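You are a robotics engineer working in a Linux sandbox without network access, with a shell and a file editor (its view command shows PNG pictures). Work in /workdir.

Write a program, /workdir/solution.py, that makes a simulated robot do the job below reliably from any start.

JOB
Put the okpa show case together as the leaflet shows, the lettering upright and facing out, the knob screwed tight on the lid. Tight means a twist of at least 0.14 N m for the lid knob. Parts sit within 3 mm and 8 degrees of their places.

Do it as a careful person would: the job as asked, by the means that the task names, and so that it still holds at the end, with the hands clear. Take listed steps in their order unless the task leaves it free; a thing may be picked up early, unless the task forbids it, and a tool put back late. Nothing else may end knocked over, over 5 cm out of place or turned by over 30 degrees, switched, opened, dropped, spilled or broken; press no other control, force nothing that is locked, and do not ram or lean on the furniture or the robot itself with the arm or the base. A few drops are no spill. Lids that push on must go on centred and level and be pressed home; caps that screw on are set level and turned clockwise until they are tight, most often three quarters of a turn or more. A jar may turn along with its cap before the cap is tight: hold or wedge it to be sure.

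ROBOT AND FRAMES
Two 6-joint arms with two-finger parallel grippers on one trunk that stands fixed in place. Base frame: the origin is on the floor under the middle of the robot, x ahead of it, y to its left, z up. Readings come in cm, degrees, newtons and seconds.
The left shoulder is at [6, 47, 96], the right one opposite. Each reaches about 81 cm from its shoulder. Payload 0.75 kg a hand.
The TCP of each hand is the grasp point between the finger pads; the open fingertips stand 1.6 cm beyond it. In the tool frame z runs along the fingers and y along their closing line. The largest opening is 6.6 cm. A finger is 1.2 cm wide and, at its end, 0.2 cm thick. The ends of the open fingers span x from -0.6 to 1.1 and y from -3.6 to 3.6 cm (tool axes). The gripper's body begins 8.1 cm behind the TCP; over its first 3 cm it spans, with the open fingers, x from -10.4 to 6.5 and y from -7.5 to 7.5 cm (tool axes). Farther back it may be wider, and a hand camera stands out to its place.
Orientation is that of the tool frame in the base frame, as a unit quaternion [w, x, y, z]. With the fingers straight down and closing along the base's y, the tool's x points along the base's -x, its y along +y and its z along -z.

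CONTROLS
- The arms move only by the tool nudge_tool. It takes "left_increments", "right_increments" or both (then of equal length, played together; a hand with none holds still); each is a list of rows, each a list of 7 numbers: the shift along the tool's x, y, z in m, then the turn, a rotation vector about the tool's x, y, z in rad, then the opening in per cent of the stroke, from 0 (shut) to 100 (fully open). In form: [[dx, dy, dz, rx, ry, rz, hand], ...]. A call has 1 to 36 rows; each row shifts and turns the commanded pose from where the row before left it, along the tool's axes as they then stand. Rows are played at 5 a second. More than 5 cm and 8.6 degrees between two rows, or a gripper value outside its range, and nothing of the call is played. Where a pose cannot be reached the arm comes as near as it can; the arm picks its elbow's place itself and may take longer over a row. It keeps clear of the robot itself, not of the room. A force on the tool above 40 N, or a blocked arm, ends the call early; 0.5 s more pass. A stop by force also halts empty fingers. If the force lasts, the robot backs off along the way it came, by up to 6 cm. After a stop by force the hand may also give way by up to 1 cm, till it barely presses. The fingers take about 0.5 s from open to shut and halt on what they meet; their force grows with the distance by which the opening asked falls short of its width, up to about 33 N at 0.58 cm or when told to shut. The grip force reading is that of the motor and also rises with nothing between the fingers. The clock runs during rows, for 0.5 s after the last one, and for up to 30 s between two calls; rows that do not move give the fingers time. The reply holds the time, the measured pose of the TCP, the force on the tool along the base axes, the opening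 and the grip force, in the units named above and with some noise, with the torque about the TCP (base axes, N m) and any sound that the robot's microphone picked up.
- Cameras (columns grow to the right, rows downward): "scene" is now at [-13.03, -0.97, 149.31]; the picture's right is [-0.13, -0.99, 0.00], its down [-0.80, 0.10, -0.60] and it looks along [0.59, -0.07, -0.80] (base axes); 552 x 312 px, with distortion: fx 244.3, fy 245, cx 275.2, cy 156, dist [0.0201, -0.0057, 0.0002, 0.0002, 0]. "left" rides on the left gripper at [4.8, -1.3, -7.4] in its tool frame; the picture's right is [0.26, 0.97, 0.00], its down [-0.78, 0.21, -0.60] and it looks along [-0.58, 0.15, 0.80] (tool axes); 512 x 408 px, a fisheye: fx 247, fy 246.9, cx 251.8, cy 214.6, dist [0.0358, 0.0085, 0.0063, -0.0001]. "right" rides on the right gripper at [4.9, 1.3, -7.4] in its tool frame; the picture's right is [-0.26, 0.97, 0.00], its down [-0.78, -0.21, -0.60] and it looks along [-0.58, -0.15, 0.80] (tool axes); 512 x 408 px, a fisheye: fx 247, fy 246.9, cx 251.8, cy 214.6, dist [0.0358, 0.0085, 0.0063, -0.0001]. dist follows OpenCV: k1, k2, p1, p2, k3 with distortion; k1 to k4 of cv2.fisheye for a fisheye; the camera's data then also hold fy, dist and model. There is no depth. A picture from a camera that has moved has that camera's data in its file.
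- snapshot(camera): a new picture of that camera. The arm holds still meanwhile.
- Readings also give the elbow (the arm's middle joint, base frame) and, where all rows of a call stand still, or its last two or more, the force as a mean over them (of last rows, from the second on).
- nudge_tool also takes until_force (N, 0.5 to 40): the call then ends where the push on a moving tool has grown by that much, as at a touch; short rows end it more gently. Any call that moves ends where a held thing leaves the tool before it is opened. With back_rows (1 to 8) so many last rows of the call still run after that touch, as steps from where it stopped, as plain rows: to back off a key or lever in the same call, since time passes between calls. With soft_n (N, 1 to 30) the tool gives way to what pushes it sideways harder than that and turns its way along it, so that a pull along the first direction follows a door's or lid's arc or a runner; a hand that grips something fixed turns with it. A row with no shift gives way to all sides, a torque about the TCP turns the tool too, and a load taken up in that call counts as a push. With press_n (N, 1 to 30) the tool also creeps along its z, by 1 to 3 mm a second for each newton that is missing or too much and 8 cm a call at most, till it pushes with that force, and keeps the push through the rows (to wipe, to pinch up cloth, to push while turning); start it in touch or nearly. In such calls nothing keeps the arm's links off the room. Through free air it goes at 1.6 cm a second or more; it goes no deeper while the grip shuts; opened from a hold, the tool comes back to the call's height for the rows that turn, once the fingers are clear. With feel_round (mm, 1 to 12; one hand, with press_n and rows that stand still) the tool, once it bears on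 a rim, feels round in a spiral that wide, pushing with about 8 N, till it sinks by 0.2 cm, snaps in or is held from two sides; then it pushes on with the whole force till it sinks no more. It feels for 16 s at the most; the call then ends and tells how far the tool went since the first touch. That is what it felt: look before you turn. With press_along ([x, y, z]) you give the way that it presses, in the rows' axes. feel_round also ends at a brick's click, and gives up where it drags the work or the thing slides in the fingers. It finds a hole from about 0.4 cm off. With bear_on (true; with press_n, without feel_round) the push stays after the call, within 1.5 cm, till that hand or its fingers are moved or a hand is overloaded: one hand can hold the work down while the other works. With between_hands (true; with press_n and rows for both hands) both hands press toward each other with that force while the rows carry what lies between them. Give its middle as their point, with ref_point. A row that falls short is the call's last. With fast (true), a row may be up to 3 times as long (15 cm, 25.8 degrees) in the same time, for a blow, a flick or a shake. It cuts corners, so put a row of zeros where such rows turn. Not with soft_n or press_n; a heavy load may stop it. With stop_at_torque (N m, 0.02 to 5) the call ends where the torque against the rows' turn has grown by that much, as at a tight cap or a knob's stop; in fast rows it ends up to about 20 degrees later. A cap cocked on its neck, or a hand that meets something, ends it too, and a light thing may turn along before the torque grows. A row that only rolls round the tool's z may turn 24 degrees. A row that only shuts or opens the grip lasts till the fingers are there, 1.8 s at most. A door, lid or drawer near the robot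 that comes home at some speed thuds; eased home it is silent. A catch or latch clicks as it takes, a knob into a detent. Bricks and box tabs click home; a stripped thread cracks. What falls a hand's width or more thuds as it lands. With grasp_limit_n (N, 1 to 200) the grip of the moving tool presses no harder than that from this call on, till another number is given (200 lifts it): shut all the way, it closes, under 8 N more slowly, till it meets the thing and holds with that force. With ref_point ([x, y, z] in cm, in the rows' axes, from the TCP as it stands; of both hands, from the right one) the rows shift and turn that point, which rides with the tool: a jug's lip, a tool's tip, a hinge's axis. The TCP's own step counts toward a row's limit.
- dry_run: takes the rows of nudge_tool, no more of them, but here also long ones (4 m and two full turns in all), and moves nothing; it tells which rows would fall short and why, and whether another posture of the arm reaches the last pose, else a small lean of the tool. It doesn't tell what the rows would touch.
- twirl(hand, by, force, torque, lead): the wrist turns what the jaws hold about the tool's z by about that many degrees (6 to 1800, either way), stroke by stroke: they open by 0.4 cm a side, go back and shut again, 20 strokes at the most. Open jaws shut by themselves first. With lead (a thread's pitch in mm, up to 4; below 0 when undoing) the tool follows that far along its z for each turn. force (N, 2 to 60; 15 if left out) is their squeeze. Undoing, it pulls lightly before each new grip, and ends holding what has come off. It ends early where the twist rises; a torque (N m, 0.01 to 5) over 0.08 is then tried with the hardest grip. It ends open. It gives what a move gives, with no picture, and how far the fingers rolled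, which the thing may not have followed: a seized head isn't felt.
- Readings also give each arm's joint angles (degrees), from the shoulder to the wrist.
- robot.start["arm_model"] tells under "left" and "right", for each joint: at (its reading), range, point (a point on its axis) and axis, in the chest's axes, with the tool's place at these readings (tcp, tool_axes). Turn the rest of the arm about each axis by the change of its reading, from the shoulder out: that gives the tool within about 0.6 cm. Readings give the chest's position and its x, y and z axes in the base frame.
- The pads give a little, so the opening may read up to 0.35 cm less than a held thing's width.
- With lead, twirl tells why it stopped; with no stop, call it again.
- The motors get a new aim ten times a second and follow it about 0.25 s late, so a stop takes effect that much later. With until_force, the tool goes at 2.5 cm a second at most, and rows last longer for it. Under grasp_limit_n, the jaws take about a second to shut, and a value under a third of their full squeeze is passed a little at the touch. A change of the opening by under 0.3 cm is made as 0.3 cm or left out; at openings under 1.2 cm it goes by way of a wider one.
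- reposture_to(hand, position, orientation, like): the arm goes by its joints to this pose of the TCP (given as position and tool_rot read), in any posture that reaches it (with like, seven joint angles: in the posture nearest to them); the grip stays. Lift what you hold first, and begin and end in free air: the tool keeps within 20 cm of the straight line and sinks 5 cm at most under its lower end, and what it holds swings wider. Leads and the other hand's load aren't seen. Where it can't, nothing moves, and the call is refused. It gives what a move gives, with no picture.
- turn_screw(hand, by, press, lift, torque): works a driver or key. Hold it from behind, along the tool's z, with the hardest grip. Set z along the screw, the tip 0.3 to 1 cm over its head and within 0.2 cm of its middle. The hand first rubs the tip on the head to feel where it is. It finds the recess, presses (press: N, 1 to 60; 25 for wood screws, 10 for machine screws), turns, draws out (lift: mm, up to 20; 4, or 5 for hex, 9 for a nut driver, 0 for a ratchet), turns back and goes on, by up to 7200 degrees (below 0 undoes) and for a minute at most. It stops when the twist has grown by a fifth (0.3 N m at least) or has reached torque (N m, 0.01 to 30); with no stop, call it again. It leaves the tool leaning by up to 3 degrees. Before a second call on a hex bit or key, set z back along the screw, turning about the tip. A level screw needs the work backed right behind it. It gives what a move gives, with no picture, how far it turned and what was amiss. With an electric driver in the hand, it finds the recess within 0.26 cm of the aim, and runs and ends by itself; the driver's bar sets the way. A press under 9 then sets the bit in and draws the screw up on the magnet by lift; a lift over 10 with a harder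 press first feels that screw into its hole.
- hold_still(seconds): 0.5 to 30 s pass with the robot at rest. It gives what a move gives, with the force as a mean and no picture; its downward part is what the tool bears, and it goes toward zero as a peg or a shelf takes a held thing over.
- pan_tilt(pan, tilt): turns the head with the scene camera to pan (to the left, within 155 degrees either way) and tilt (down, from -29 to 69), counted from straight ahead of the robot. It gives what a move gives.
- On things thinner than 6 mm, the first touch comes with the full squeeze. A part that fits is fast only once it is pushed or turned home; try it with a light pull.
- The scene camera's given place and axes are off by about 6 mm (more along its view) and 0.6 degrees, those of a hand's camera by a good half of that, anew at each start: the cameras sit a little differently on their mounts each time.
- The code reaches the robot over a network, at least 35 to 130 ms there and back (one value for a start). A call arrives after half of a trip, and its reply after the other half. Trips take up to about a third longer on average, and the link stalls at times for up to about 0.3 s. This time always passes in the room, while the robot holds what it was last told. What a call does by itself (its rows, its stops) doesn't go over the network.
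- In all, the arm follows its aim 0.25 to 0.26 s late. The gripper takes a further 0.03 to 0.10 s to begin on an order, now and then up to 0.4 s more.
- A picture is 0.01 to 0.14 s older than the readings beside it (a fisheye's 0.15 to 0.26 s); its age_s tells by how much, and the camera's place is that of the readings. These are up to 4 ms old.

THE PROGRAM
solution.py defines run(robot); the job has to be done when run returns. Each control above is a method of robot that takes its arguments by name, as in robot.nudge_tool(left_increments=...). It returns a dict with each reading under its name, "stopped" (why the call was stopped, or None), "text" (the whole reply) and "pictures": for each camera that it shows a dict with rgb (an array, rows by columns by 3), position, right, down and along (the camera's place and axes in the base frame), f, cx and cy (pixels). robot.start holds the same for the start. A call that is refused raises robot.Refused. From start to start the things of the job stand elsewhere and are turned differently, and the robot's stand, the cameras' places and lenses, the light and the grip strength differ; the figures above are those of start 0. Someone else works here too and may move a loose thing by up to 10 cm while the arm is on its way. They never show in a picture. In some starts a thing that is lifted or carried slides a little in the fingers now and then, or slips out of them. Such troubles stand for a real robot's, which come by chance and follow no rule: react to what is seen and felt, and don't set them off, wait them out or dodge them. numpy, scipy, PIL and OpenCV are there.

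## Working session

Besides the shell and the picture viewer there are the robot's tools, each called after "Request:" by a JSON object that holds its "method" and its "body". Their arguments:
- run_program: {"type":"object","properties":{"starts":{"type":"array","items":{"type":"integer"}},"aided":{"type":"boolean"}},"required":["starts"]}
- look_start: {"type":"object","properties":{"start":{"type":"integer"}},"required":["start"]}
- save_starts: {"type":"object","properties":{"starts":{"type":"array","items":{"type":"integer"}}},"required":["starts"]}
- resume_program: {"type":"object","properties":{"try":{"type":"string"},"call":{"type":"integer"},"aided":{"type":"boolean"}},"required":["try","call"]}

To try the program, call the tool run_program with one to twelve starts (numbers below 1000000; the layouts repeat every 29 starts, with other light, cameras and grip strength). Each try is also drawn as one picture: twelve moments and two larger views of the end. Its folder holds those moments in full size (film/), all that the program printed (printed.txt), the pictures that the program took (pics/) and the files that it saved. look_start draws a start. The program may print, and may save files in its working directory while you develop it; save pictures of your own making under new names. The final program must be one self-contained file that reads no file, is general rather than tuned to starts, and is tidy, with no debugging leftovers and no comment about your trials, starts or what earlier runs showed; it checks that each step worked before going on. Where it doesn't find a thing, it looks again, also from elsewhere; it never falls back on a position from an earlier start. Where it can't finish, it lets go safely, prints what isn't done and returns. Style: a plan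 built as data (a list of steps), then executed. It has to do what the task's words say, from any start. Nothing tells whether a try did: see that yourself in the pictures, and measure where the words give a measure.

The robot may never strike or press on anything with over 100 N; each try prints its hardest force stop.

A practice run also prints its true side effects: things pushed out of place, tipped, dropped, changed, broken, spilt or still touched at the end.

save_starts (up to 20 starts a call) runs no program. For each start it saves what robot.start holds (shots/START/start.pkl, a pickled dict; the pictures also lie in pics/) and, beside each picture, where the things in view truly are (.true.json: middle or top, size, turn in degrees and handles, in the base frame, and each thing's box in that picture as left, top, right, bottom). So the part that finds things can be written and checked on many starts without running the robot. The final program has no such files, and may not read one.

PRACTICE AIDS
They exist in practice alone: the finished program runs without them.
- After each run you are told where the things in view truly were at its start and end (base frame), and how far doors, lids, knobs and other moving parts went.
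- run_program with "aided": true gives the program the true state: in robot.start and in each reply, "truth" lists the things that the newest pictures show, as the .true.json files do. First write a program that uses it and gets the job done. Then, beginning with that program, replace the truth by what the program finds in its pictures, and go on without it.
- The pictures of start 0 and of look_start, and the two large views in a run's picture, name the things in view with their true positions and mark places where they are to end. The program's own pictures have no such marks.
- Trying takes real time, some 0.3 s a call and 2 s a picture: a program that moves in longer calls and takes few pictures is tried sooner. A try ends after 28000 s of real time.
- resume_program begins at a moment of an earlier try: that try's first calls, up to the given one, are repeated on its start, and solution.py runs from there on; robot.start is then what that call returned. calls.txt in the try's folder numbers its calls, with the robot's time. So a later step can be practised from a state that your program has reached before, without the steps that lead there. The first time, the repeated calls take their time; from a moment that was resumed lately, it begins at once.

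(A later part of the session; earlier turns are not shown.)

Request:
{"method": "run_program", "body": {"starts": [29,30,31,32,33,34,35,36,37,38,39,40], "aided": true}}

```text
start 29: the program ran to its end; ended at 1066 s after 490 calls; force stops 0; side effects: none; picture: runs/025_start29/film.png
truly, at the start (base frame, cm): show case plinth middle [51.9, 1.2, 75.3], turned -93.0 degrees; corner post middle [61.4, 41.8, 82.6], turned 87.0 degrees; corner post middle [61.1, 35.9, 82.6], turned -93.0 degrees; corner post middle [60.7, 29.9, 82.6], turned 177.0 degrees; corner post middle [60.3, 23.9, 82.6], turned -3.0 degrees; top frame middle [42.8, 32.4, 75.8], turned -93.0 degrees; lettered pane middle [51.7, -29.9, 81.2], turned -83.0 degrees; short pane middle [55.4, -29.5, 81.2], turned -83.0 degrees; short pane middle [59.1, -29.0, 81.2], turned -83.0 degrees; long plain pane middle [62.7, -28.6, 81.2], turned -83.0 degrees; show case lid middle [40.4, -31.3, 76.8], turned -83.0 degrees; lid knob middle [56.7, 19.9, 76.1], turned -6.0 degrees; yellow t-shirt middle [65.0, 59.4, 77.5], its own corners (two of the hem, then the upper outer ends) [[64.5, 51.3, 74.2], [62.7, 58.9, 74.1], [74.8, 61.0, 74.1], [57.7, 53.3, 74.3]], the middle of its top edge [70.3, 68.6, 74.2], 17% lying open; pane board middle [48.1, -30.3, 75.5], turned -83.0 degrees
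truly, at the end (base frame, cm): show case plinth middle [38.6, 4.4, 75.3], turned -91.0 degrees; corner post middle [30.5, -7.0, 82.3], turned -1.0 degrees; corner post middle [30.8, 16.0, 82.3], turned -91.0 degrees; top frame middle [38.7, 4.3, 90.2], turned -91.0 degrees; lettered pane middle [30.6, 4.5, 82.9], turned -91.0 degrees; short pane middle [38.5, -7.1, 82.9], turned -1.0 degrees; show case lid middle [38.8, 4.2, 92.3], turned -90.0 degrees; lid knob middle [38.8, 4.2, 94.3], turned 51.0 degrees; post board middle [48.3, 32.1, 75.3], turned -93.0 degrees; pane board middle [47.9, -30.4, 75.5], turned -83.0 degrees
468 screw the knob tight - the arm stopped on its way: out of reach

start 30: the program ran to its end; ended at 1106 s after 556 calls; force stops 0; side effects: none; picture: runs/025_start30/film.png
truly, at the start (base frame, cm): show case plinth middle [39.5, -6.9, 75.3], turned -180.0 degrees; corner post middle [55.3, 31.5, 82.6], turned 85.0 degrees; corner post middle [54.8, 25.5, 82.6], turned -95.0 degrees; corner post middle [54.2, 19.5, 82.6], turned 175.0 degrees; corner post middle [53.7, 13.6, 82.6], turned -5.0 degrees; top frame middle [36.5, 22.7, 75.8], turned -95.0 degrees; lettered pane middle [46.3, -36.5, 81.2], turned -93.0 degrees; short pane middle [50.0, -36.7, 81.2], turned -93.0 degrees; short pane middle [53.7, -36.9, 81.2], turned -93.0 degrees; long plain pane middle [57.4, -37.1, 81.2], turned -93.0 degrees; show case lid middle [34.9, -35.9, 76.8], turned -93.0 degrees; lid knob middle [36.4, 22.2, 76.1], turned 85.0 degrees; post board middle [41.9, 22.2, 75.3], turned -95.0 degrees; pane board middle [42.7, -36.3, 75.5], turned -93.0 degrees; show case leaflet middle [76.4, 2.1, 87.3], turned -75.0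 degrees
truly, at the end (base frame, cm): show case plinth middle [36.5, -6.5, 75.3], turned 180.0 degrees; corner post middle [24.9, -14.4, 82.3], turned -1.0 degrees; corner post middle [25.0, 1.6, 82.3], turned -90.0 degrees; top frame middle [36.5, -6.5, 90.2], turned 180.0 degrees; lettered pane middle [36.4, -14.5, 82.9], turned -1.0 degrees; short pane middle [24.9, -6.4, 82.9], turned 90.0 degrees; show case lid middle [36.6, -6.5, 92.3], turned -179.0 degrees; lid knob middle [36.6, -6.5, 94.3], turned -68.0 degrees; pane board middle [42.7, -36.3, 75.5], turned -93.0 degrees; post board middle [41.9, 22.2, 75.3], turned -95.0 degrees; yellow t-shirt middle [60.0, 54.4, 77.5], its own corners (two of the hem, then the upper outer ends) [[59.5, 46.3, 74.2], [57.7, 53.9, 74.1], [69.8, 56.0, 74.1], [52.7, 48.3, 74.3]], the middle of its top edge [65.3, 63.6, 74.2], 17% lying open
420 lay the lid in the fra - the arm stopped on its way: stopped in row 10 (right hand): the held t
436 lay the lid in the fra - the arm stopped on its way: stopped in row 7 (right hand): the held th

start 31: the program ran to its end; ended at 1042 s after 491 calls; force stops 0; side effects: none; picture: runs/025_start31/film.png
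truly, at the start (base frame, cm): show case plinth middle [37.9, 4.2, 75.3], turned 85.0 degrees; corner post middle [56.8, 45.1, 82.6], turned 91.0 degrees; corner post middle [56.9, 39.1, 82.6], turned -89.0 degrees; corner post middle [57.1, 33.1, 82.6], turned -179.0 degrees; corner post middle [57.2, 27.1, 82.6], turned 1.0 degrees; top frame middle [39.0, 34.1, 75.8], turned -89.0 degrees; lettered pane middle [46.1, -25.5, 81.2], turned -90.0 degrees; short pane middle [49.8, -25.5, 81.2], turned -90.0 degrees; short pane middle [53.5, -25.5, 81.2], turned -90.0 degrees; long plain pane middle [57.2, -25.5, 81.2], turned -90.0 degrees; show case lid middle [34.7, -25.5, 76.8], turned -90.0 degrees; lid knob middle [52.9, 31.9, 76.1], turned -90.0 degrees; pane board middle [42.5, -25.5, 75.5], turned -90.0 degrees; post board middle [44.5, 34.3, 75.3], turned -89.0 degrees
truly, at the end (base frame, cm): show case plinth middle [33.3, 3.8, 75.3], turned 89.0 degrees; corner post middle [25.2, -7.6, 82.3], turned 0.0 degrees; corner post middle [25.4, 15.4, 82.4], turned -91.0 degrees; top frame middle [33.3, 3.7, 90.2], turned 90.0 degrees; lettered pane middle [25.3, 3.9, 82.9], turned -91.0 degrees; short pane middle [33.2, -7.7, 82.9], turned -1.0 degrees; show case lid middle [33.3, 3.7, 92.3], turned -90.0 degrees; lid knob middle [33.3, 3.7, 94.3], turned -145.0 degrees; post board middle [44.5, 34.3, 75.3], turned -89.0 degrees; pane board middle [42.5, -25.5, 75.5], turned -90.0 degrees
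176 slide in short pane 1 - the short pane has shifted in the fingers

start 32: the program ran to its end; ended at 1102 s after 510 calls; force stops 0; side effects: none; picture: runs/025_start32/film.png
truly, at the start (base frame, cm): show case plinth middle [45.9, -9.6, 75.3], turned -176.0 degrees; corner post middle [55.2, 31.2, 82.6], turned 95.0 degrees; corner post middle [55.8, 25.3, 82.6], turned -85.0 degrees; corner post middle [56.4, 19.3, 82.6], turned -175.0 degrees; corner post middle [56.9, 13.3, 82.6], turned 5.0 degrees; top frame middle [38.3, 19.1, 75.8], turned -85.0 degrees; lettered pane middle [46.2, -37.4, 81.2], turned -94.0 degrees; short pane middle [49.9, -37.7, 81.2], turned -94.0 degrees; short pane middle [53.6, -37.9, 81.2], turned -94.0 degrees; long plain pane middle [57.3, -38.2, 81.2], turned -94.0 degrees; show case lid middle [34.8, -36.5, 76.8], turned -94.0 degrees; lid knob middle [50.8, 32.5, 76.1], turned 2.0 degrees; pane board middle [42.6, -37.1, 75.5], turned -94.0 degrees; post board middle [43.8, 19.6, 75.3], turned -85.0 degrees
truly, at the end (base frame, cm): show case plinth middle [36.8, -8.1, 75.3], turned 180.0 degrees; corner post middle [25.2, -16.1, 82.3], turned 0.0 degrees; corner post middle [25.3, 0.0, 82.3], turned -90.0 degrees; top frame middle [36.8, -8.1, 90.2], turned 0.0 degrees; lettered pane middle [36.8, -16.1, 82.9], turned 0.0 degrees; short pane middle [25.3, -7.9, 82.9], turned 89.0 degrees; show case lid middle [36.8, -8.1, 92.3], turned -180.0 degrees; lid knob middle [36.8, -8.1, 94.3], turned -69.0 degrees; pane board middle [42.6, -37.1, 75.5], turned -94.0 degrees; post board middle [43.8, 19.6, 75.3], turned -85.0 degrees; yellow t-shirt middle [60.0, 49.4, 77.5], its own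 corners (two of the hem, then the upper outer ends) [[59.5, 41.3, 74.2], [57.7, 48.9, 74.1], [69.8, 51.0, 74.1], [52.7, 43.3, 74.3]], the middle of its top edge [65.3, 58.6, 74.2], 17% lying open
163 stand post 4 in the pl - the post did not come free

start 33: the program ran to its end; ended at 1177 s after 514 calls; force stops 0; side effects: none; picture: runs/025_start33/film.png
truly, at the start (base frame, cm): show case plinth middle [48.7, 7.0, 75.3], turned -105.0 degrees; corner post middle [59.1, 49.7, 82.6], turned 86.0 degrees; corner post middle [58.7, 43.7, 82.6], turned -94.0 degrees; corner post middle [58.4, 37.7, 82.6], turned 176.0 degrees; corner post middle [58.0, 31.7, 82.6], turned -4.0 degrees; top frame middle [40.5, 40.4, 75.8], turned -94.0 degrees; lettered pane middle [51.9, -26.2, 81.2], turned -86.0 degrees; short pane middle [55.6, -26.0, 81.2], turned -86.0 degrees; short pane middle [59.2, -25.7, 81.2], turned -86.0 degrees; long plain pane middle [62.9, -25.4, 81.2], turned -86.0 degrees; show case lid middle [41.0, -23.7, 76.8], turned 86.0 degrees; lid knob middle [40.5, 39.9, 76.1], turned 86.0 degrees; pane board middle [48.3, -26.5, 75.5], turned -86.0 degrees; yellow t-shirt middle [65.0, 69.4, 77.5], its own corners (two of the hem, then the upper outer ends) [[64.5, 61.3, 74.2], [62.7, 68.9, 74.1], [74.8, 71.0, 74.1], [57.7, 63.3, 74.3]], the middle of its top edge [70.3, 78.6, 74.2], 17% lying open
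truly, at the end (base frame, cm): show case plinth middle [38.6, 7.0, 75.3], turned -89.0 degrees; corner post middle [30.9, -4.7, 82.3], turned 1.0 degrees; corner post middle [30.4, 18.3, 82.3], turned -88.0 degrees; top frame middle [38.7, 7.0, 90.2], turned 91.0 degrees; lettered pane middle [30.7, 6.9, 82.9], turned -89.0 degrees; short pane middle [38.9, -4.5, 82.9], turned -179.0 degrees; show case lid middle [38.8, 7.1, 92.3], turned -89.0 degrees; lid knob middle [38.8, 7.1, 94.3], turned -160.0 degrees; post board middle [46.0, 40.0, 75.3], turned -94.0 degrees; pane board middle [48.3, -26.5, 75.5], turned -86.0 degrees
353 set the top frame on t - the left hand meets something on its way
359 set the top frame on t - the top frame is not where it was

start 34: the program ran to its end; ended at 1208 s after 551 calls; force stops 0; side effects: none; picture: runs/025_start34/film.png
truly, at the start (base frame, cm): show case plinth middle [44.5, -0.8, 75.3], turned -16.0 degrees; corner post middle [58.2, 40.8, 82.6], turned 90.0 degrees; corner post middle [58.2, 34.8, 82.6], turned -90.0 degrees; corner post middle [58.3, 28.8, 82.6], turned -180.0 degrees; corner post middle [58.3, 22.8, 82.6], turned 0.0 degrees; top frame middle [40.3, 30.1, 75.8], turned -90.0 degrees; lettered pane middle [51.5, -30.3, 81.2], turned -92.0 degrees; short pane middle [55.2, -30.4, 81.2], turned -92.0 degrees; short pane middle [58.9, -30.5, 81.2], turned -92.0 degrees; long plain pane middle [62.6, -30.6, 81.2], turned -92.0 degrees; show case lid middle [38.5, -35.1, 76.8], turned 98.0 degrees; lid knob middle [40.3, 29.6, 76.1], turned 90.0 degrees; pane board middle [47.9, -30.1, 75.5], turned -92.0 degrees; yellow t-shirt middle [65.0, 59.4, 77.5], its own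 corners (two of the hem, then the upper outer ends) [[64.5, 51.3, 74.2], [62.7, 58.9, 74.1], [74.8, 61.0, 74.1], [57.7, 53.3, 74.3]], the middle of its top edge [70.3, 68.6, 74.2], 17% lying open
truly, at the end (base frame, cm): show case plinth middle [41.4, 4.7, 75.3], turned -3.0 degrees; corner post middle [29.5, -2.7, 82.3], turned -3.0 degrees; corner post middle [30.3, 13.3, 82.3], turned -93.0 degrees; top frame middle [41.4, 4.7, 90.2], turned 177.0 degrees; lettered pane middle [40.9, -3.3, 82.9], turned -3.0 degrees; short pane middle [29.9, 5.4, 82.9], turned 87.0 degrees; long plain pane middle [41.9, 12.6, 82.9], turned -3.0 degrees; show case lid middle [41.5, 4.7, 92.3], turned -2.0 degrees; lid knob middle [41.5, 4.7, 94.3], turned 51.0 degrees; post board middle [45.8, 30.2, 75.3], turned -90.0 degrees; pane board middle [47.9, -30.1, 75.5], turned -92.0 degrees
24 draw the plinth within - a fingertip is not in its socket
43 draw the plinth within - the plinth did not follow the fingers
71 stand post 1 in the pl - the post has shifted in the fingers

start 35: the program ran to its end; ended at 670 s after 378 calls; force stops 0; side effects: none; picture: runs/025_start35/film.png
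truly, at the start (base frame, cm): show case plinth middle [55.2, -4.4, 75.3], turned -92.0 degrees; corner post middle [61.8, 39.2, 82.6], turned 91.0 degrees; corner post middle [61.9, 33.2, 82.6], turned -89.0 degrees; corner post middle [62.0, 27.2, 82.6], turned -179.0 degrees; corner post middle [62.2, 21.2, 82.6], turned 1.0 degrees; top frame middle [44.0, 28.3, 75.8], turned -89.0 degrees; lettered pane middle [51.1, -35.5, 81.2], turned -90.0 degrees; short pane middle [54.8, -35.5, 81.2], turned -90.0 degrees; short pane middle [58.5, -35.5, 81.2], turned -90.0 degrees; long plain pane middle [62.2, -35.5, 81.2], turned -90.0 degrees; show case lid middle [39.3, -42.5, 76.8], turned -102.0 degrees; lid knob middle [44.0, 27.8, 76.1], turned 91.0 degrees; yellow t-shirt middle [65.0, 54.4, 77.5], its own corners (two of the hem, then the upper outer ends) [[64.5, 46.3, 74.2], [62.7, 53.9, 74.1], [74.8, 56.0, 74.1], [57.7, 48.3, 74.3]], the middle of its top edge [70.3, 63.6, 74.2], 17% lying open
truly, at the end (base frame, cm): show case plinth middle [38.3, -7.0, 75.3], turned -92.0 degrees; corner post middle [30.0, -18.3, 82.3], turned -1.0 degrees; corner post middle [30.7, 4.7, 82.3], turned -92.0 degrees; corner post middle [46.7, 4.3, 82.3], turned 177.0 degrees; corner post middle [46.0, -18.7, 82.3], turned 89.0 degrees; top frame middle [44.0, 28.3, 75.8], turned -89.0 degrees; lettered pane middle [30.3, -6.7, 82.9], turned -92.0 degrees; short pane middle [38.6, 4.5, 82.9], turned 178.0 degrees; short pane middle [37.9, -18.6, 82.9], turned -2.0 degrees; long plain pane middle [46.2, -7.2, 82.9], turned -92.0 degrees; show case lid middle [39.3, -42.5, 76.8], turned -102.0 degrees; lid knob middle [44.0, 27.8, 76.1], turned 91.0 degrees; pane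 board middle [47.5, -35.5, 75.5], turned -90.0 degrees; post board middle [49.5, 28.4, 75.3], turned -89.0 degrees
361 set the top frame on t - no way to bring the top frame to its place
363 set the top frame on t - no way to bring the top frame to its place
365 set the top frame on t - no way to bring the top frame to its place
367 set the top frame on t - no way to bring the top frame to its place
369 set the top frame on t - no way to bring the top frame to its place
371 set the top frame on t - no way to bring the top frame to its place
373 set the top frame on t - no way to bring the top frame to its place
375 set the top frame on t - no way to bring the top frame to its place
377 set the top frame on t - no way to bring the top frame to its place

start 36: the program ran to its end; ended at 726 s after 406 calls; force stops 0; side effects: none; picture: runs/025_start36/film.png
truly, at the start (base frame, cm): show case plinth middle [51.7, 2.3, 75.3], turned 178.0 degrees; corner post middle [59.0, 42.6, 82.6], turned 98.0 degrees; corner post middle [59.8, 36.6, 82.6], turned -82.0 degrees; corner post middle [60.6, 30.7, 82.6], turned -172.0 degrees; corner post middle [61.4, 24.7, 82.6], turned 8.0 degrees; top frame middle [42.5, 29.7, 75.8], turned -82.0 degrees; lettered pane middle [50.6, -31.1, 81.2], turned -89.0 degrees; short pane middle [54.3, -31.1, 81.2], turned -89.0 degrees; short pane middle [58.0, -31.0, 81.2], turned -89.0 degrees; long plain pane middle [61.7, -31.0, 81.2], turned -89.0 degrees; show case lid middle [40.5, -33.4, 76.8], turned 96.0 degrees; lid knob middle [42.6, 29.2, 76.1], turned 98.0 degrees; post board middle [48.0, 30.5, 75.3], turned -82.0 degrees
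truly, at the end (base frame, cm): show case plinth middle [42.1, -5.1, 75.3], turned 179.0 degrees; corner post middle [54.1, 2.7, 82.4], turned 179.0 degrees; corner post middle [33.2, -4.1, 77.7], turned -124.0 degrees; corner post middle [53.6, -13.4, 82.4], turned 89.0 degrees; corner post middle [30.4, -13.0, 82.3], turned -1.0 degrees; top frame middle [42.5, 29.7, 75.8], turned -82.0 degrees; lettered pane middle [50.6, -31.1, 81.2], turned -89.0 degrees; short pane middle [53.9, -5.3, 82.9], turned -92.0 degrees; short pane middle [35.5, -2.8, 78.4], turned -75.0 degrees; long plain pane middle [42.3, 3.0, 84.2], turned 179.0 degrees; show case lid middle [40.5, -33.4, 76.8], turned 96.0 degrees; lid knob middle [42.6, 29.2, 76.1], turned 98.0 degrees; pane board middle [47.0, -31.2, 75.5], turned -89.0 degrees; post board middle [48.0, 30.5, 75.3], turned -82.0 degrees
315 slide in the plain lon - the plain pane is not to be seen in its place
327 slide in the plain lon - the plain pane is not where it was
338 slide in the plain lon - the plain pane is not where it was
349 slide in the plain lon - the plain pane is not where it was
360 slide in the plain lon - the plain pane is not where it was
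371 slide in the plain lon - the plain pane is not where it was
382 slide in the plain lon - the plain pane is not where it was
393 slide in the plain lon - the plain pane is not where it was
404 slide in the plain lon - the plain pane is not where it was

start 37: the program ran to its end; ended at 1268 s after 608 calls; force stops 0; side effects: none; picture: runs/025_start37/film.png
truly, at the start (base frame, cm): show case plinth middle [49.1, -4.5, 75.3], turned 180.0 degrees; corner post middle [61.0, 36.7, 82.6], turned 88.0 degrees; corner post middle [60.7, 30.7, 82.6], turned -92.0 degrees; corner post middle [60.5, 24.7, 82.6], turned 178.0 degrees; corner post middle [60.2, 18.7, 82.6], turned -2.0 degrees; top frame middle [42.3, 30.1, 75.8], turned -105.0 degrees; lettered pane middle [50.7, -36.3, 81.2], turned -93.0 degrees; short pane middle [54.4, -36.5, 81.2], turned -93.0 degrees; short pane middle [58.1, -36.7, 81.2], turned -93.0 degrees; long plain pane middle [61.8, -36.9, 81.2], turned -93.0 degrees; show case lid middle [39.3, -35.7, 76.8], turned -93.0 degrees; lid knob middle [64.5, 12.6, 75.8], turned -129.0 degrees; pane board middle [47.1, -36.1, 75.5], turned -93.0 degrees; yellow t-shirt middle [65.0, 54.4, 77.5], its own corners (two of the hem, then the upper outer ends) [[64.5, 46.3, 74.2], [62.7, 53.9, 74.1], [74.8, 56.0, 74.1], [57.7, 48.3, 74.3]], the middle of its top edge [70.3, 63.6, 74.2], 17% lying open
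truly, at the end (base frame, cm): show case plinth middle [41.6, -8.5, 75.3], turned -180.0 degrees; corner post middle [30.1, -16.5, 82.3], turned 0.0 degrees; corner post middle [53.2, -0.6, 82.3], turned -180.0 degrees; corner post middle [53.2, -16.6, 82.3], turned 89.0 degrees; corner post middle [30.1, -0.5, 82.3], turned -90.0 degrees; top frame middle [41.6, -8.6, 90.2], turned 180.0 degrees; lettered pane middle [41.5, -16.5, 82.9], turned 0.0 degrees; short pane middle [30.1, -8.5, 82.9], turned -90.0 degrees; show case lid middle [41.6, -8.5, 92.3], turned -180.0 degrees; lid knob middle [41.6, -8.5, 94.3], turned 147.0 degrees; pane board middle [47.1, -36.1, 75.5], turned -93.0 degrees; post board middle [48.0, 26.7, 75.3], turned -92.0 degrees
80 stand post 1 in the pl - the post does not sit right
456 lay the lid in the fra - the lid does not sit right
497 set the knob on the st - the knob is not where it was
515 set the knob on the st - the knob has shifted in the fingers
524 set the knob on the st - the knob has shifted in the fingers
528 set the knob on the st - the knob has shifted in the fingers
585 screw the knob tight - the arm stopped on its way: out of reach

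start 38: the program ran to its end; ended at 1132 s after 571 calls; force stops 0; side effects: none; picture: runs/025_start38/film.png
truly, at the start (base frame, cm): show case plinth middle [46.5, 7.9, 75.3], turned 174.0 degrees; corner post middle [55.3, 50.0, 82.6], turned 90.0 degrees; corner post middle [55.3, 44.0, 82.6], turned -90.0 degrees; corner post middle [55.3, 38.0, 82.6], turned 180.0 degrees; corner post middle [55.3, 32.0, 82.6], turned 0.0 degrees; top frame middle [37.3, 39.6, 75.8], turned -90.0 degrees; lettered pane middle [46.8, -20.5, 81.2], turned -88.0 degrees; short pane middle [50.5, -20.4, 81.2], turned -88.0 degrees; short pane middle [54.2, -20.3, 81.2], turned -88.0 degrees; long plain pane middle [57.9, -20.2, 81.2], turned -88.0 degrees; show case lid middle [35.4, -20.9, 76.8], turned -88.0 degrees; lid knob middle [50.8, 49.3, 76.1], turned 14.0 degrees; pane board middle [43.2, -20.7, 75.5], turned -88.0 degrees; post board middle [42.8, 39.5, 75.3], turned -90.0 degrees
truly, at the end (base frame, cm): show case plinth middle [38.3, 7.8, 75.3], turned -160.0 degrees; corner post middle [24.8, 11.4, 82.3], turned -71.0 degrees; corner post middle [30.2, -3.7, 82.3], turned 19.0 degrees; top frame middle [38.4, 7.7, 90.2], turned 20.0 degrees; lettered pane middle [41.1, 0.2, 82.9], turned 19.0 degrees; short pane middle [27.5, 3.9, 82.9], turned 109.0 degrees; long plain pane middle [35.7, 15.3, 82.9], turned -161.0 degrees; show case lid middle [38.5, 7.7, 92.3], turned 19.0 degrees; lid knob middle [38.5, 7.7, 94.3], turned 29.0 degrees; post board middle [42.8, 39.5, 75.3], turned -90.0 degrees; pane board middle [43.2, -20.7, 75.5], turned -88.0 degrees
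14 draw the plinth within - the plinth is not where it was
35 draw the plinth within - the plinth did not follow the fingers
53 draw the plinth within - the plinth did not follow the fingers
82 stand post 1 in the pl - the post has shifted in the fingers
175 stand post 3 in the pl - the post does not sit right

start 39: the program ran to its end; ended at 1283 s after 632 calls; force stops 0; side effects: none; picture: runs/025_start39/film.png
truly, at the start (base frame, cm): show case plinth middle [42.5, 1.2, 75.3], turned -169.0 degrees; corner post middle [55.9, 43.5, 82.6], turned 92.0 degrees; corner post middle [56.1, 37.5, 82.6], turned -88.0 degrees; corner post middle [56.3, 31.5, 82.6], turned -178.0 degrees; corner post middle [56.5, 25.5, 82.6], turned 2.0 degrees; top frame middle [38.3, 32.4, 75.8], turned -88.0 degrees; lettered pane middle [47.0, -29.1, 81.2], turned -83.0 degrees; short pane middle [50.6, -28.7, 81.2], turned -83.0 degrees; short pane middle [54.3, -28.3, 81.2], turned -83.0 degrees; long plain pane middle [58.0, -27.8, 81.2], turned -83.0 degrees; show case lid middle [35.7, -30.5, 76.8], turned -83.0 degrees; lid knob middle [51.1, 40.1, 76.1], turned -96.0 degrees; pane board middle [43.4, -29.5, 75.5], turned -83.0 degrees; post board middle [43.8, 32.6, 75.3], turned -88.0 degrees
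truly, at the end (base frame, cm): show case plinth middle [37.4, -4.8, 75.3], turned -175.0 degrees; corner post middle [26.8, -13.8, 82.4], turned 5.0 degrees; corner post middle [25.2, 2.1, 82.3], turned -85.0 degrees; top frame middle [37.5, -4.8, 90.2], turned 5.0 degrees; lettered pane middle [38.2, -12.8, 82.9], turned 5.0 degrees; short pane middle [26.0, -5.8, 82.9], turned -85.0 degrees; show case lid middle [37.4, -4.8, 92.3], turned 6.0 degrees; lid knob middle [37.4, -4.8, 94.3], turned -101.0 degrees; post board middle [43.8, 32.6, 75.3], turned -88.0 degrees; pane board middle [43.4, -29.5, 75.5], turned -83.0 degrees
99 stand post 1 in the pl - the post has shifted in the fingers
224 stand post 4 in the pl - the post has shifted in the fingers
230 stand post 4 in the pl - the post has shifted in the fingers
537 set the knob on the st - the knob is not where it was

start 40: the program ran to its end; ended at 624 s after 374 calls; force stops 0; side effects: none; picture: runs/025_start40/film.png
truly, at the start (base frame, cm): show case plinth middle [47.4, 4.0, 75.3], turned -89.0 degrees; corner post middle [58.5, 46.8, 82.6], turned 95.0 degrees; corner post middle [59.0, 40.8, 82.6], turned -85.0 degrees; corner post middle [59.5, 34.8, 82.6], turned -175.0 degrees; corner post middle [60.0, 28.8, 82.6], turned 5.0 degrees; top frame middle [41.4, 34.8, 75.8], turned -85.0 degrees; lettered pane middle [50.9, -26.2, 81.2], turned -90.0 degrees; short pane middle [54.6, -26.2, 81.2], turned -90.0 degrees; short pane middle [58.3, -26.2, 81.2], turned -90.0 degrees; long plain pane middle [62.0, -26.2, 81.2], turned -90.0 degrees; show case lid middle [39.5, -26.2, 76.8], turned -90.0 degrees; lid knob middle [41.4, 34.3, 76.1], turned 95.0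 degrees; pane board middle [47.3, -26.2, 75.5], turned -90.0 degrees; post board middle [46.9, 35.2, 75.3], turned -85.0 degrees
truly, at the end (base frame, cm): show case plinth middle [38.9, 5.8, 75.3], turned -90.0 degrees; corner post middle [47.0, -5.7, 82.3], turned 90.0 degrees; corner post middle [46.8, 17.3, 82.3], turned -180.0 degrees; corner post middle [31.0, -5.8, 82.3], turned 1.0 degrees; corner post middle [30.8, 17.2, 82.3], turned -90.0 degrees; top frame middle [41.4, 34.8, 75.8], turned -85.0 degrees; lettered pane middle [30.9, 5.6, 82.9], turned -90.0 degrees; short pane middle [38.9, 17.2, 82.9], turned 1.0 degrees; short pane middle [39.1, -5.7, 82.9], turned -179.0 degrees; long plain pane middle [47.0, 5.9, 82.9], turned -90.0 degrees; show case lid middle [39.5, -26.2, 76.8], turned -90.0 degrees; lid knob middle [41.4, 34.3, 76.1], turned 95.0 degrees; post board middle [46.9, 35.2, 75.3], turned -85.0 degrees; pane board middle [47.3, -26.2, 75.5], turned -90.0 degrees
357 set the top frame on t - no way to bring the top frame to its place
359 set the top frame on t - no way to bring the top frame to its place
361 set the top frame on t - no way to bring the top frame to its place
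363 set the top frame on t - no way to bring the top frame to its place
365 set the top frame on t - no way to bring the top frame to its place
367 set the top frame on t - no way to bring the top frame to its place
369 set the top frame on t - no way to bring the top frame to its place
371 set the top frame on t - no way to bring the top frame to its place
373 set the top frame on t - no way to bring the top frame to its place
```

```bash
cd /workdir; cat src/c6_planning.py
```

```text
# ---------------------------------------------------------------------------------------- planning

PLATFORM = block(25, 70, 0, 84, x=-5.5)
TABLE = block(60, 150, -5, 0, x=75)
UPPER_ARM_BOX, FOREARM_BOX = block(5.5, 4.5, -12, 33, x=2.5), block(18, 3.5, -3.5, 3.5, x=15)
BODY_POINTS = np.vstack([box_points(*box, 2.6) for box in GRIPPER_BOXES])
DETOUR_COST = np.array([8.0, 0.0, 1.5])
FOREARM_POINTS = np.linspace((0, 0, 0), (FOREARM, 0, 0), 8)


def hand_points(opening):
    """Points on the gripper, in the tool frame, and the room that each of them needs."""
    sections = np.array([finger_corners(opening, side) for side in (1, -1)]).reshape(2, 3, 4, 3)
    rings = np.concatenate([np.linspace(sections[:, 0], sections[:, 1], 7), sections[None, :, 2]])
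    fingers = np.concatenate([rings, (rings[:, :, :2] + rings[:, :, 2:]) / 2], 2).reshape(-1, 3)
    return np.vstack([fingers, BODY_POINTS]), np.r_[np.interp(fingers[:, 2], (-4.5, 1.5), (0.5, 0.1)), np.full(len(BODY_POINTS), 0.9)]


def gripper_boxes(tool, opening):
    return [(tool, box) for box in GRIPPER_BOXES + [block(2.7, opening / 2 + 3, -8.1, -3), block(1.5, opening / 2 + 1.5, -3, 1.6)]]


def arm_boxes(arm, joints=None):
    frames = links((arm.joints if joints is None else joints) + arm.offsets, arm.side)
    return [(frames[1], UPPER_ARM_BOX), (frames[2], FOREARM_BOX)] + gripper_boxes(frames[-1], arm.opening)


def boxes_of(thing, at=None):
    return [(thing.pose if at is None else at, box) for box in thing.shape.boxes]


class Space:
    """Boxes, each with its pose, to keep clear of."""

    def __init__(self, boxes):
        self.backs = np.array([inv(at @ shift(*(low + high) / 2)) for at, (low, high) in boxes]).reshape(-1, 4, 4)
        self.halves = np.array([(high - low) / 2 for _, (low, high) in boxes]).reshape(-1, 3)

    def distance(self, points, limit=5.0):
        """For each row of points, the distance of each point from the nearest box."""
        out = np.full(points.shape[:-1], limit)
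        middle = points.mean(1)
        radius = np.linalg.norm(points - middle[:, None], axis=2).max(1)
        near = np.linalg.norm(np.maximum(np.abs(apply(self.backs, middle)) - self.halves[:, None], 0), axis=2) < radius + limit
        for back, half, rows in itertools.compress(zip(self.backs, self.halves, near), near.any(1)):
            x, y, z = np.moveaxis(np.abs(apply(back, points[rows])) - half, -1, 0)
            outside = np.sqrt(np.maximum(x, 0) ** 2 + np.maximum(y, 0) ** 2 + np.maximum(z, 0) ** 2)
            out[rows] = np.minimum(out[rows], outside + np.minimum(np.maximum(np.maximum(x, y), z), 0))
        return out

    def drop(self, points):
        """How far these points can be lowered before they meet something."""
        depths = np.arange(0, 40, 0.25)
        return depths[np.argmax(self.distance(points - depths[:, None, None] * Z).min(1) < 0.15)]

    def hand_room(self, tools, opening):
        points, need = hand_points(opening)
        return (self.distance(apply(np.reshape(tools, (-1, 4, 4)), points)) - need).min(1)

    def room(self, arm, postures, opening, load=None):
        """Spare room round the arm, and round the points of its load, in each posture."""
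        frames = links(np.array(postures) + arm.offsets, arm.side)
        room = np.minimum(self.hand_room(frames[-1], opening), self.distance(apply(frames[2], FOREARM_POINTS), 14.0).min(1) - 5.5)
        return room if load is None else np.minimum(room, self.distance(apply(frames[-1], load)).min(1))


def strain(arm, postures):
    """A cost for each posture that is zero in comfort and infinite out of range."""
    q = np.atleast_2d(postures)
    elbow = np.minimum(q[:, 2], q[:, 2] + arm.offsets[2])
    margin = np.min([(elbow - 25) / 26, (150 - q[:, 2]) / 15, (q[:, 1] + 80) / 15, (66 - q[:, 1]) / 10, (q[:, 4] - 12) / 15,
                     (120 - q[:, 4]) / 15, (120 - np.abs(q[:, 3])) / 30, (168 - np.abs(q[:, 5])) / 15, (100 - np.abs(q[:, 0])) / 15], 0)
    return np.where(margin > 0, 1.5 * (1 - np.minimum(margin, 1)) ** 2 + (np.maximum(42 - elbow, 0) / 7) ** 2, np.inf)


def raised(arm, tool, most):
    """The tool pose lifted by as much of this height as the arm reaches."""
    lifted = (shift(z=height) @ tool for height in np.linspace(most, 0, 8))
    return next((at for at in lifted if stretch(at, arm.side) < REACH + 1.3 and strain(arm, arm.posture(at))[0] < 5), tool)


def vias(arm, tool):
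    """Postures near a tool pose: higher, nearer to the shoulder or the robot, and aside in the plane of the pads."""
    ways = [unit(way * [1, 1, 0]) for way in (shoulder(arm.side) - tool[:3, 3], -X, np.cross(tool[:3, 1], Z), np.cross(Z, tool[:3, 1]))]
    moves = [up * Z for up in (5, 10, 17)] + [up * Z + far * way for up in (0, 4, 10, 17) for far in (6, 13, 20) for way in ways]
    return [arm.posture(shift(*move) @ tool) for move in moves if stretch(shift(*move) @ tool, arm.side) < REACH + 0.7]


def route(arm, goal, space, opening, load, margin):
    """Waypoints (postures) from where the arm is to a true tool pose, clear of everything by up to this margin, or None."""
    ends = [inverse(arm.read, arm.side), arm.posture(goal)]
    end_places = forward(np.array(ends), arm.side)[:, :3, 3]
    end_rooms = space.room(arm, ends, opening, load)

    def clear(postures):
        away = np.linalg.norm(forward(postures, arm.side)[:, None, :3, 3] - end_places, axis=2)
        need = np.minimum(margin, (np.minimum(0.8 * end_rooms, end_rooms - 0.15) + 0.06 * margin * away).min(1))
        return space.room(arm, postures, opening, load) >= need

    def passable(a, b):
        postures = np.linspace(a, b, int(np.abs(b - a).max() / 2.0) + 3)
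        return clear(postures[1::5]).all() and clear(postures).all()

    if passable(*ends):
        return ends
    random = np.random.default_rng(1)
    loose = [ends[0] + (ends[1] - ends[0]) * random.uniform(0, 1, 6) + random.normal([0, -12, 5, 0, 0, 0], [14, 14, 16, 15, 18, 15])
             for _ in range(60)]
    nodes = np.array(vias(arm, arm.pose) + vias(arm, goal) + loose)
    nodes = np.vstack([ends, nodes[np.isfinite(strain(arm, nodes)) & clear(nodes)]])
    length = np.linalg.norm((nodes[:, None] - nodes) * [1, 1, 0.7, 0.3, 0.4, 0.2], axis=2) + 6
    if load is not None:
        length += np.maximum(forward(nodes, arm.side)[:, :3, 3] - end_places.max(0), 0) @ DETOUR_COST
    length[0, 1], checked = np.inf, set()
    for _ in range(1500):
        previous = dijkstra(length, indices=0, return_predecessors=True)[1]
        if previous[1] < 0:
            break
        path = [1]
        while path[0] != 0:
            path.insert(0, previous[path[0]])
        legs = list(zip(path, path[1:]))
        for leg in legs[-1:] + legs[:-1]:
            if leg not in checked and not passable(*nodes[list(leg)]):
                length[leg] = np.inf
                break
            checked.add(leg)
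        else:
            return list(nodes[path])
    return None


@dataclass
class Kind:
    """How parts of one kind are held: grasps (tool pose in the part's frame, cost), and sizes."""
    shape: Shape
    grasps: list
    width: float
    opening: float
    stand_depth: float
    seat_depth: float
    give: float
    feet: list
    sights: list
    face: tuple = (0, 0, 0)
    drops: tuple = (0.0,)
    leans: tuple = (0.0,)
    shares: dict = field(default_factory=dict)


def make_kind(shape, grasps, width, opening, *more):
    space = Space([(np.eye(4), box) for box in shape.boxes])
    rooms = space.hand_room([grasp for grasp, _ in grasps], width + 1.3)
    return Kind(shape, [grasp for grasp, room in zip(grasps, rooms) if room > 0], width, opening, *more)


def slants(azimuths, tilts):
    """Tool orientations and their costs; the camera sees the work best from the low side."""
    return [(pointing(azimuth, tilt, roll), (tilt / 40) ** 2 + 0.3 * bool(roll))
            for azimuth in azimuths for tilt in tilts for roll in (0, 180) if tilt or not roll]


def stacked(outline, *heights):
    return [(x, y, z) for x, y in outline for z in heights]


def post_kind():
    """The shallow, slanted grasps, from either end, are for a post that lies on its side."""
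    ways = slants((0, 90, 180, 270), range(0, 71, 10))
    ways += [(slant @ shift(z=-1), cost + 1) for slant, cost in slants((0, 90, 180, 270), range(50, 91, 10))]
    grasps = [(shift(z=height) @ slant, cost + extra) for height, extra in ((12.3, 0.1), (10.5, 0), (7.5, 0.2)) for slant, cost in ways]
    grasps += [(POST_FLIP @ grasp, cost + 1) for grasp, cost in grasps if grasp[2, 2] > -0.8 and grasp[2, 3] > 9]
    return make_kind(post_shape(), grasps, 2 * POST_HALF, 3.8, RACK_TOP - BOARD_TOP, SOCKET_DEPTH, 0.5, oblong(0.8, 0.8),
                     stacked(oblong(1.3, 1.3), SOCKET_DEPTH + 0.1, 4.5, 10))


def pane_kind(half_length):
    grasps = [(shift(x, 0, PANE_HEIGHT - depth) @ slant, cost + extra + (x / 5) ** 2) for depth, extra in ((3.0, 0), (2.2, 0.3), (1.3, 0.8))
              for x in (0, 1.5, -1.5, 3, -3, 4.5, -4.5) for slant, cost in slants((0, 180), range(0, 61, 10))]
    return make_kind(pane_shape(half_length), grasps, 2 * PANE_HALF, 1.9, COMB_TOP - BOARD_TOP, POST_LENGTH - SOCKET_DEPTH, 0.5,
                     oblong(half_length, 0), stacked(oblong(half_length, 0)[:2], 15, 18, 22) + [(0, 0, 12.6), (0, 0, 6)],
                     Y, (0.0, 1.0, 2.0, 3.0), (0.0, 3.0))


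def down_to(height, slant, aside=0.0):
    """A grasp on an upright axis with the fingertips just across it and their lowest point at this height."""
    sine = np.linalg.norm(slant[:2, 2])
    tool = slant @ shift(-max(aside, 0.6 * sine), 0, sine - 1.56)
    return shift(z=height - apply(tool, finger_corners(0, 1)[:4])[:, 2].min()) @ tool


def frame_kind():
    bars = [(shift(x, side * SOCKET_AT[1]), (0, 180), (x / 6) ** 2) for side in (1, -1) for x in (0, 3, -3, 6, -6)]
    bars += [(shift(side * SOCKET_AT[0], y), (90, 270), 0.8 + (y / 5) ** 2) for side in (1, -1) for y in (0, 3, -3)]
    grasps = [(at @ down_to(0.3, slant, 0.3), 2 * cost + extra) for at, azimuths, extra in bars
              for slant, cost in slants(azimuths, range(0, 41, 10))]
    return make_kind(frame_shape(), grasps, CASE_HALF[0] - FRAME_INNER[0], 5.2, 0.5, FRAME_SOCKET, 2.0, oblong(*SOCKET_AT),
                     stacked(oblong(CASE_HALF[0] + 0.3, CASE_HALF[1] + 0.3), 0, 3))


def lid_kind():
    grasps = [(down_to(LID_PLATE[1] + 0.25, slant, 0.25), cost) for slant, cost in slants(range(0, 360, 15), range(0, 51, 10))]
    return make_kind(lid_shape(), grasps, 2 * BOSS_RADIUS, 4.8, 0.5, LID_PLATE[0], 3.0, oblong(*LID_PLUG),
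                     stacked(oblong(*SOCKET_AT), 0.9, 3), Z)


def knob_kind():
    grasps = [(down_to(0.45, slant), cost) for slant, cost in slants(range(0, 360, 18), range(0, 51, 10))]
    return make_kind(knob_shape(), grasps, 2 * KNOB_RADIUS, 5.4, 0.5, STUD_TOP - THREAD_START, 10.0, [(0, 0)],
                     stacked(oblong(1.5, 1.5), -1.6, 0.6, 2.5))


@dataclass
class Hold:
    """A way for one arm to have a part in hand where it rests: let go this far above, and leave by this move."""
    arm: Arm
    grasp: np.ndarray
    cost: float
    exit: np.ndarray
    drop: float = 0.0
    lean: float = 0.0

    def tool(self, rest):
        return rest @ turn('x', self.lean) @ self.grasp


PARTING = shift(z=-7.5)
EXITS = [PARTING] + [shift(side * x, 0, z) for x, z in ((3.5, -4), (0, -4.5), (4.5, -6), (4, -1), (6, -3.5)) for side in ((1, -1) if x else (1,))]


def hold(arm, kind, grasp, rest, rise, space, drops, lean):
    """The hold with this grasp on a part that rests at this pose and has to rise so far, or None."""
    rest = rest @ turn('x', lean)
    if stretch(shift(z=rise) @ rest @ grasp, arm.side) > REACH + 1.3:
        return None
    itself = Space([(rest, box) for box in kind.shape.boxes])
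    for drop in drops:
        tool = shift(z=drop) @ rest @ grasp
        postures = [arm.posture(shift(z=height) @ rest @ grasp) for height in np.linspace(drop, rise, 4)]
        cost = strain(arm, postures).max()
        if not np.isfinite(cost) or np.ptp(postures, axis=0).max() > 60:
            return None
        room, best, least = space.room(arm, postures, kind.opening).min(), None, np.inf
        for way in EXITS if room > 0 else ():
            out = [arm.posture(tool @ shift(*share * way[:3, 3])) for share in (1, 0.35)]
            effort = max(cost, strain(arm, out).max())
            if (effort < least - 0.3 and np.abs(out[0] - postures[0]).max() < 45 and space.room(arm, out, kind.opening).min() > 0
                    and itself.hand_room([tool @ way], kind.width)[0] > 1.2):
                best, least = way, effort
                if least < cost + 0.5:
                    break
        if best is not None:
            return Hold(arm, grasp, least + 0.35 * drop + 0.6 * max(0.0, 1 - room) + lean / 3, best, drop, lean)
    return None


def sharing(kind, grasp):
    """Which of a kind's grasps leave room for a hand with this one, also as either of them backs off."""
    if grasp.tobytes() not in kind.shares:
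        grasps, free = np.array([other for other, _ in kind.grasps]), np.ones(len(kind.grasps), bool)
        for own, others in ((grasp, grasps), (grasp, grasps @ PARTING), (grasp @ PARTING, grasps)):
            free[free] = Space(gripper_boxes(own, kind.opening)).hand_room(others[free], kind.opening) > 0.8
        kind.shares[grasp.tobytes()] = free
    return kind.shares[grasp.tobytes()]


def meeting(kind, giver, taker, space, may_lean):
    """A pose in the air at which one arm can hand a part to the other, or None; leaning, it has both hands pointing down alike."""
    options, (way, middle) = [], (giver.grasp + taker.grasp)[:3, 2:].T / 2
    leaning = shift(z=9) @ pose(Rotation.align_vectors([-Z], [way + 0.01 * X])[0].as_matrix()) @ shift(*-middle)
    for x, y, yaw in itertools.product((30, 37, 44), (-9, 0, 9), range(0, 360, 20)):
        at = flat(x, y, 93.5, yaw) @ (leaning if may_lean else np.eye(4))
        if max(stretch(at @ h.grasp, h.arm.side) for h in (giver, taker)) < REACH - 1:
            postures = [[h.arm.posture(at @ h.grasp @ way) for way in (np.eye(4), PARTING)] for h in (giver, taker)]
            cost = (44 - x) / 25 + sum(strain(h.arm, q).max() + abs(q[0][3]) / 200 for h, q in zip((giver, taker), postures))
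            if np.isfinite(cost):
                options.append((cost, at, postures))
    for cost, at, (giving, taking) in sorted(options, key=lambda option: option[0])[:5]:
        if min(space.room(giver.arm, giving, kind.opening).min(), space.room(taker.arm, taking, kind.opening).min(),
               Space(arm_boxes(giver.arm, giving[0])[:2]).room(taker.arm, taking, kind.opening).min()) > 2:
            return at
    return None


POST_SEATS = [flat(*SOCKET_AT * corner, PLINTH_TOP - SOCKET_DEPTH, 180 + 90 * i) for i, corner in enumerate(CORNERS)]
SHORT_SEATS = [flat(side * SOCKET_AT[0], 0, PLINTH_TOP, side * 90) for side in (1, -1)]
LONG_SEATS = [flat(0, side * SOCKET_AT[1], PLINTH_TOP, 90 + side * 90) for side in (1, -1)]
FRAME_SEAT = shift(z=PLINTH_TOP - SOCKET_DEPTH + POST_LENGTH - FRAME_SOCKET)
LID_SEAT = shift(z=FRAME_HEIGHT - LID_PLATE[0])
KNOB_SEAT = shift(z=THREAD_START)
HOVER, RELAY_COST = 1.5, 2.5


def upright(grasps):
    return [(grasp, cost) for grasp, cost in grasps if grasp[2, 2] < -0.999]


def reach_cost(side, grasps, places):
    """For each place (an array of poses) a rough cost of having a part in hand there, from the wrist's reach alone."""
    wrists = apply(places, [grasp[:3, 3] - WRIST_TO_TCP * grasp[:3, 2] for grasp, _ in grasps])
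    beyond = np.maximum(np.linalg.norm(wrists - shoulder(side), axis=2) - 55, 0)
    return (np.array([cost for _, cost in grasps]) + (beyond / 3) ** 2 + 4 * np.maximum(beyond - 3, 0) ** 2).min(1)


def work_place(plinth, boards, front, jobs):
    """Where on the table the plinth is best reached for all jobs; a job is a list of ways (side, grasps, raised seat, cost)."""
    here = plinth.pose
    places = np.array([flat(x, y, here[2, 3], heading(here) + yaw) for x in front + np.arange(9.6, 22, 0.5)
                       for y in np.arange(-26, 26, 1.0) for yaw in range(-28, 29, 4)])
    corners = apply(places, np.c_[oblong(*CASE_HALF), np.zeros(4)])
    spare = corners[..., 0].min(1) - front
    for board, side in zip(boards, (1, -1)):
        spare = np.minimum(spare, (-side * apply(inv(board.pose), corners)[..., 1]).min(1) - BOARD_HALF[1] - 0.9)
    usable = spare >= min(0, spare.max())
    places = places[usable]
    cost = 0.01 * np.linalg.norm(places[:, :3, 3] - here[:3, 3], axis=1)
    for ways in jobs:
        cost += np.min([reach_cost(side, grasps, places @ seat) + extra for side, grasps, seat, extra in ways if grasps], 0)
    return places[cost.argmin()]
```

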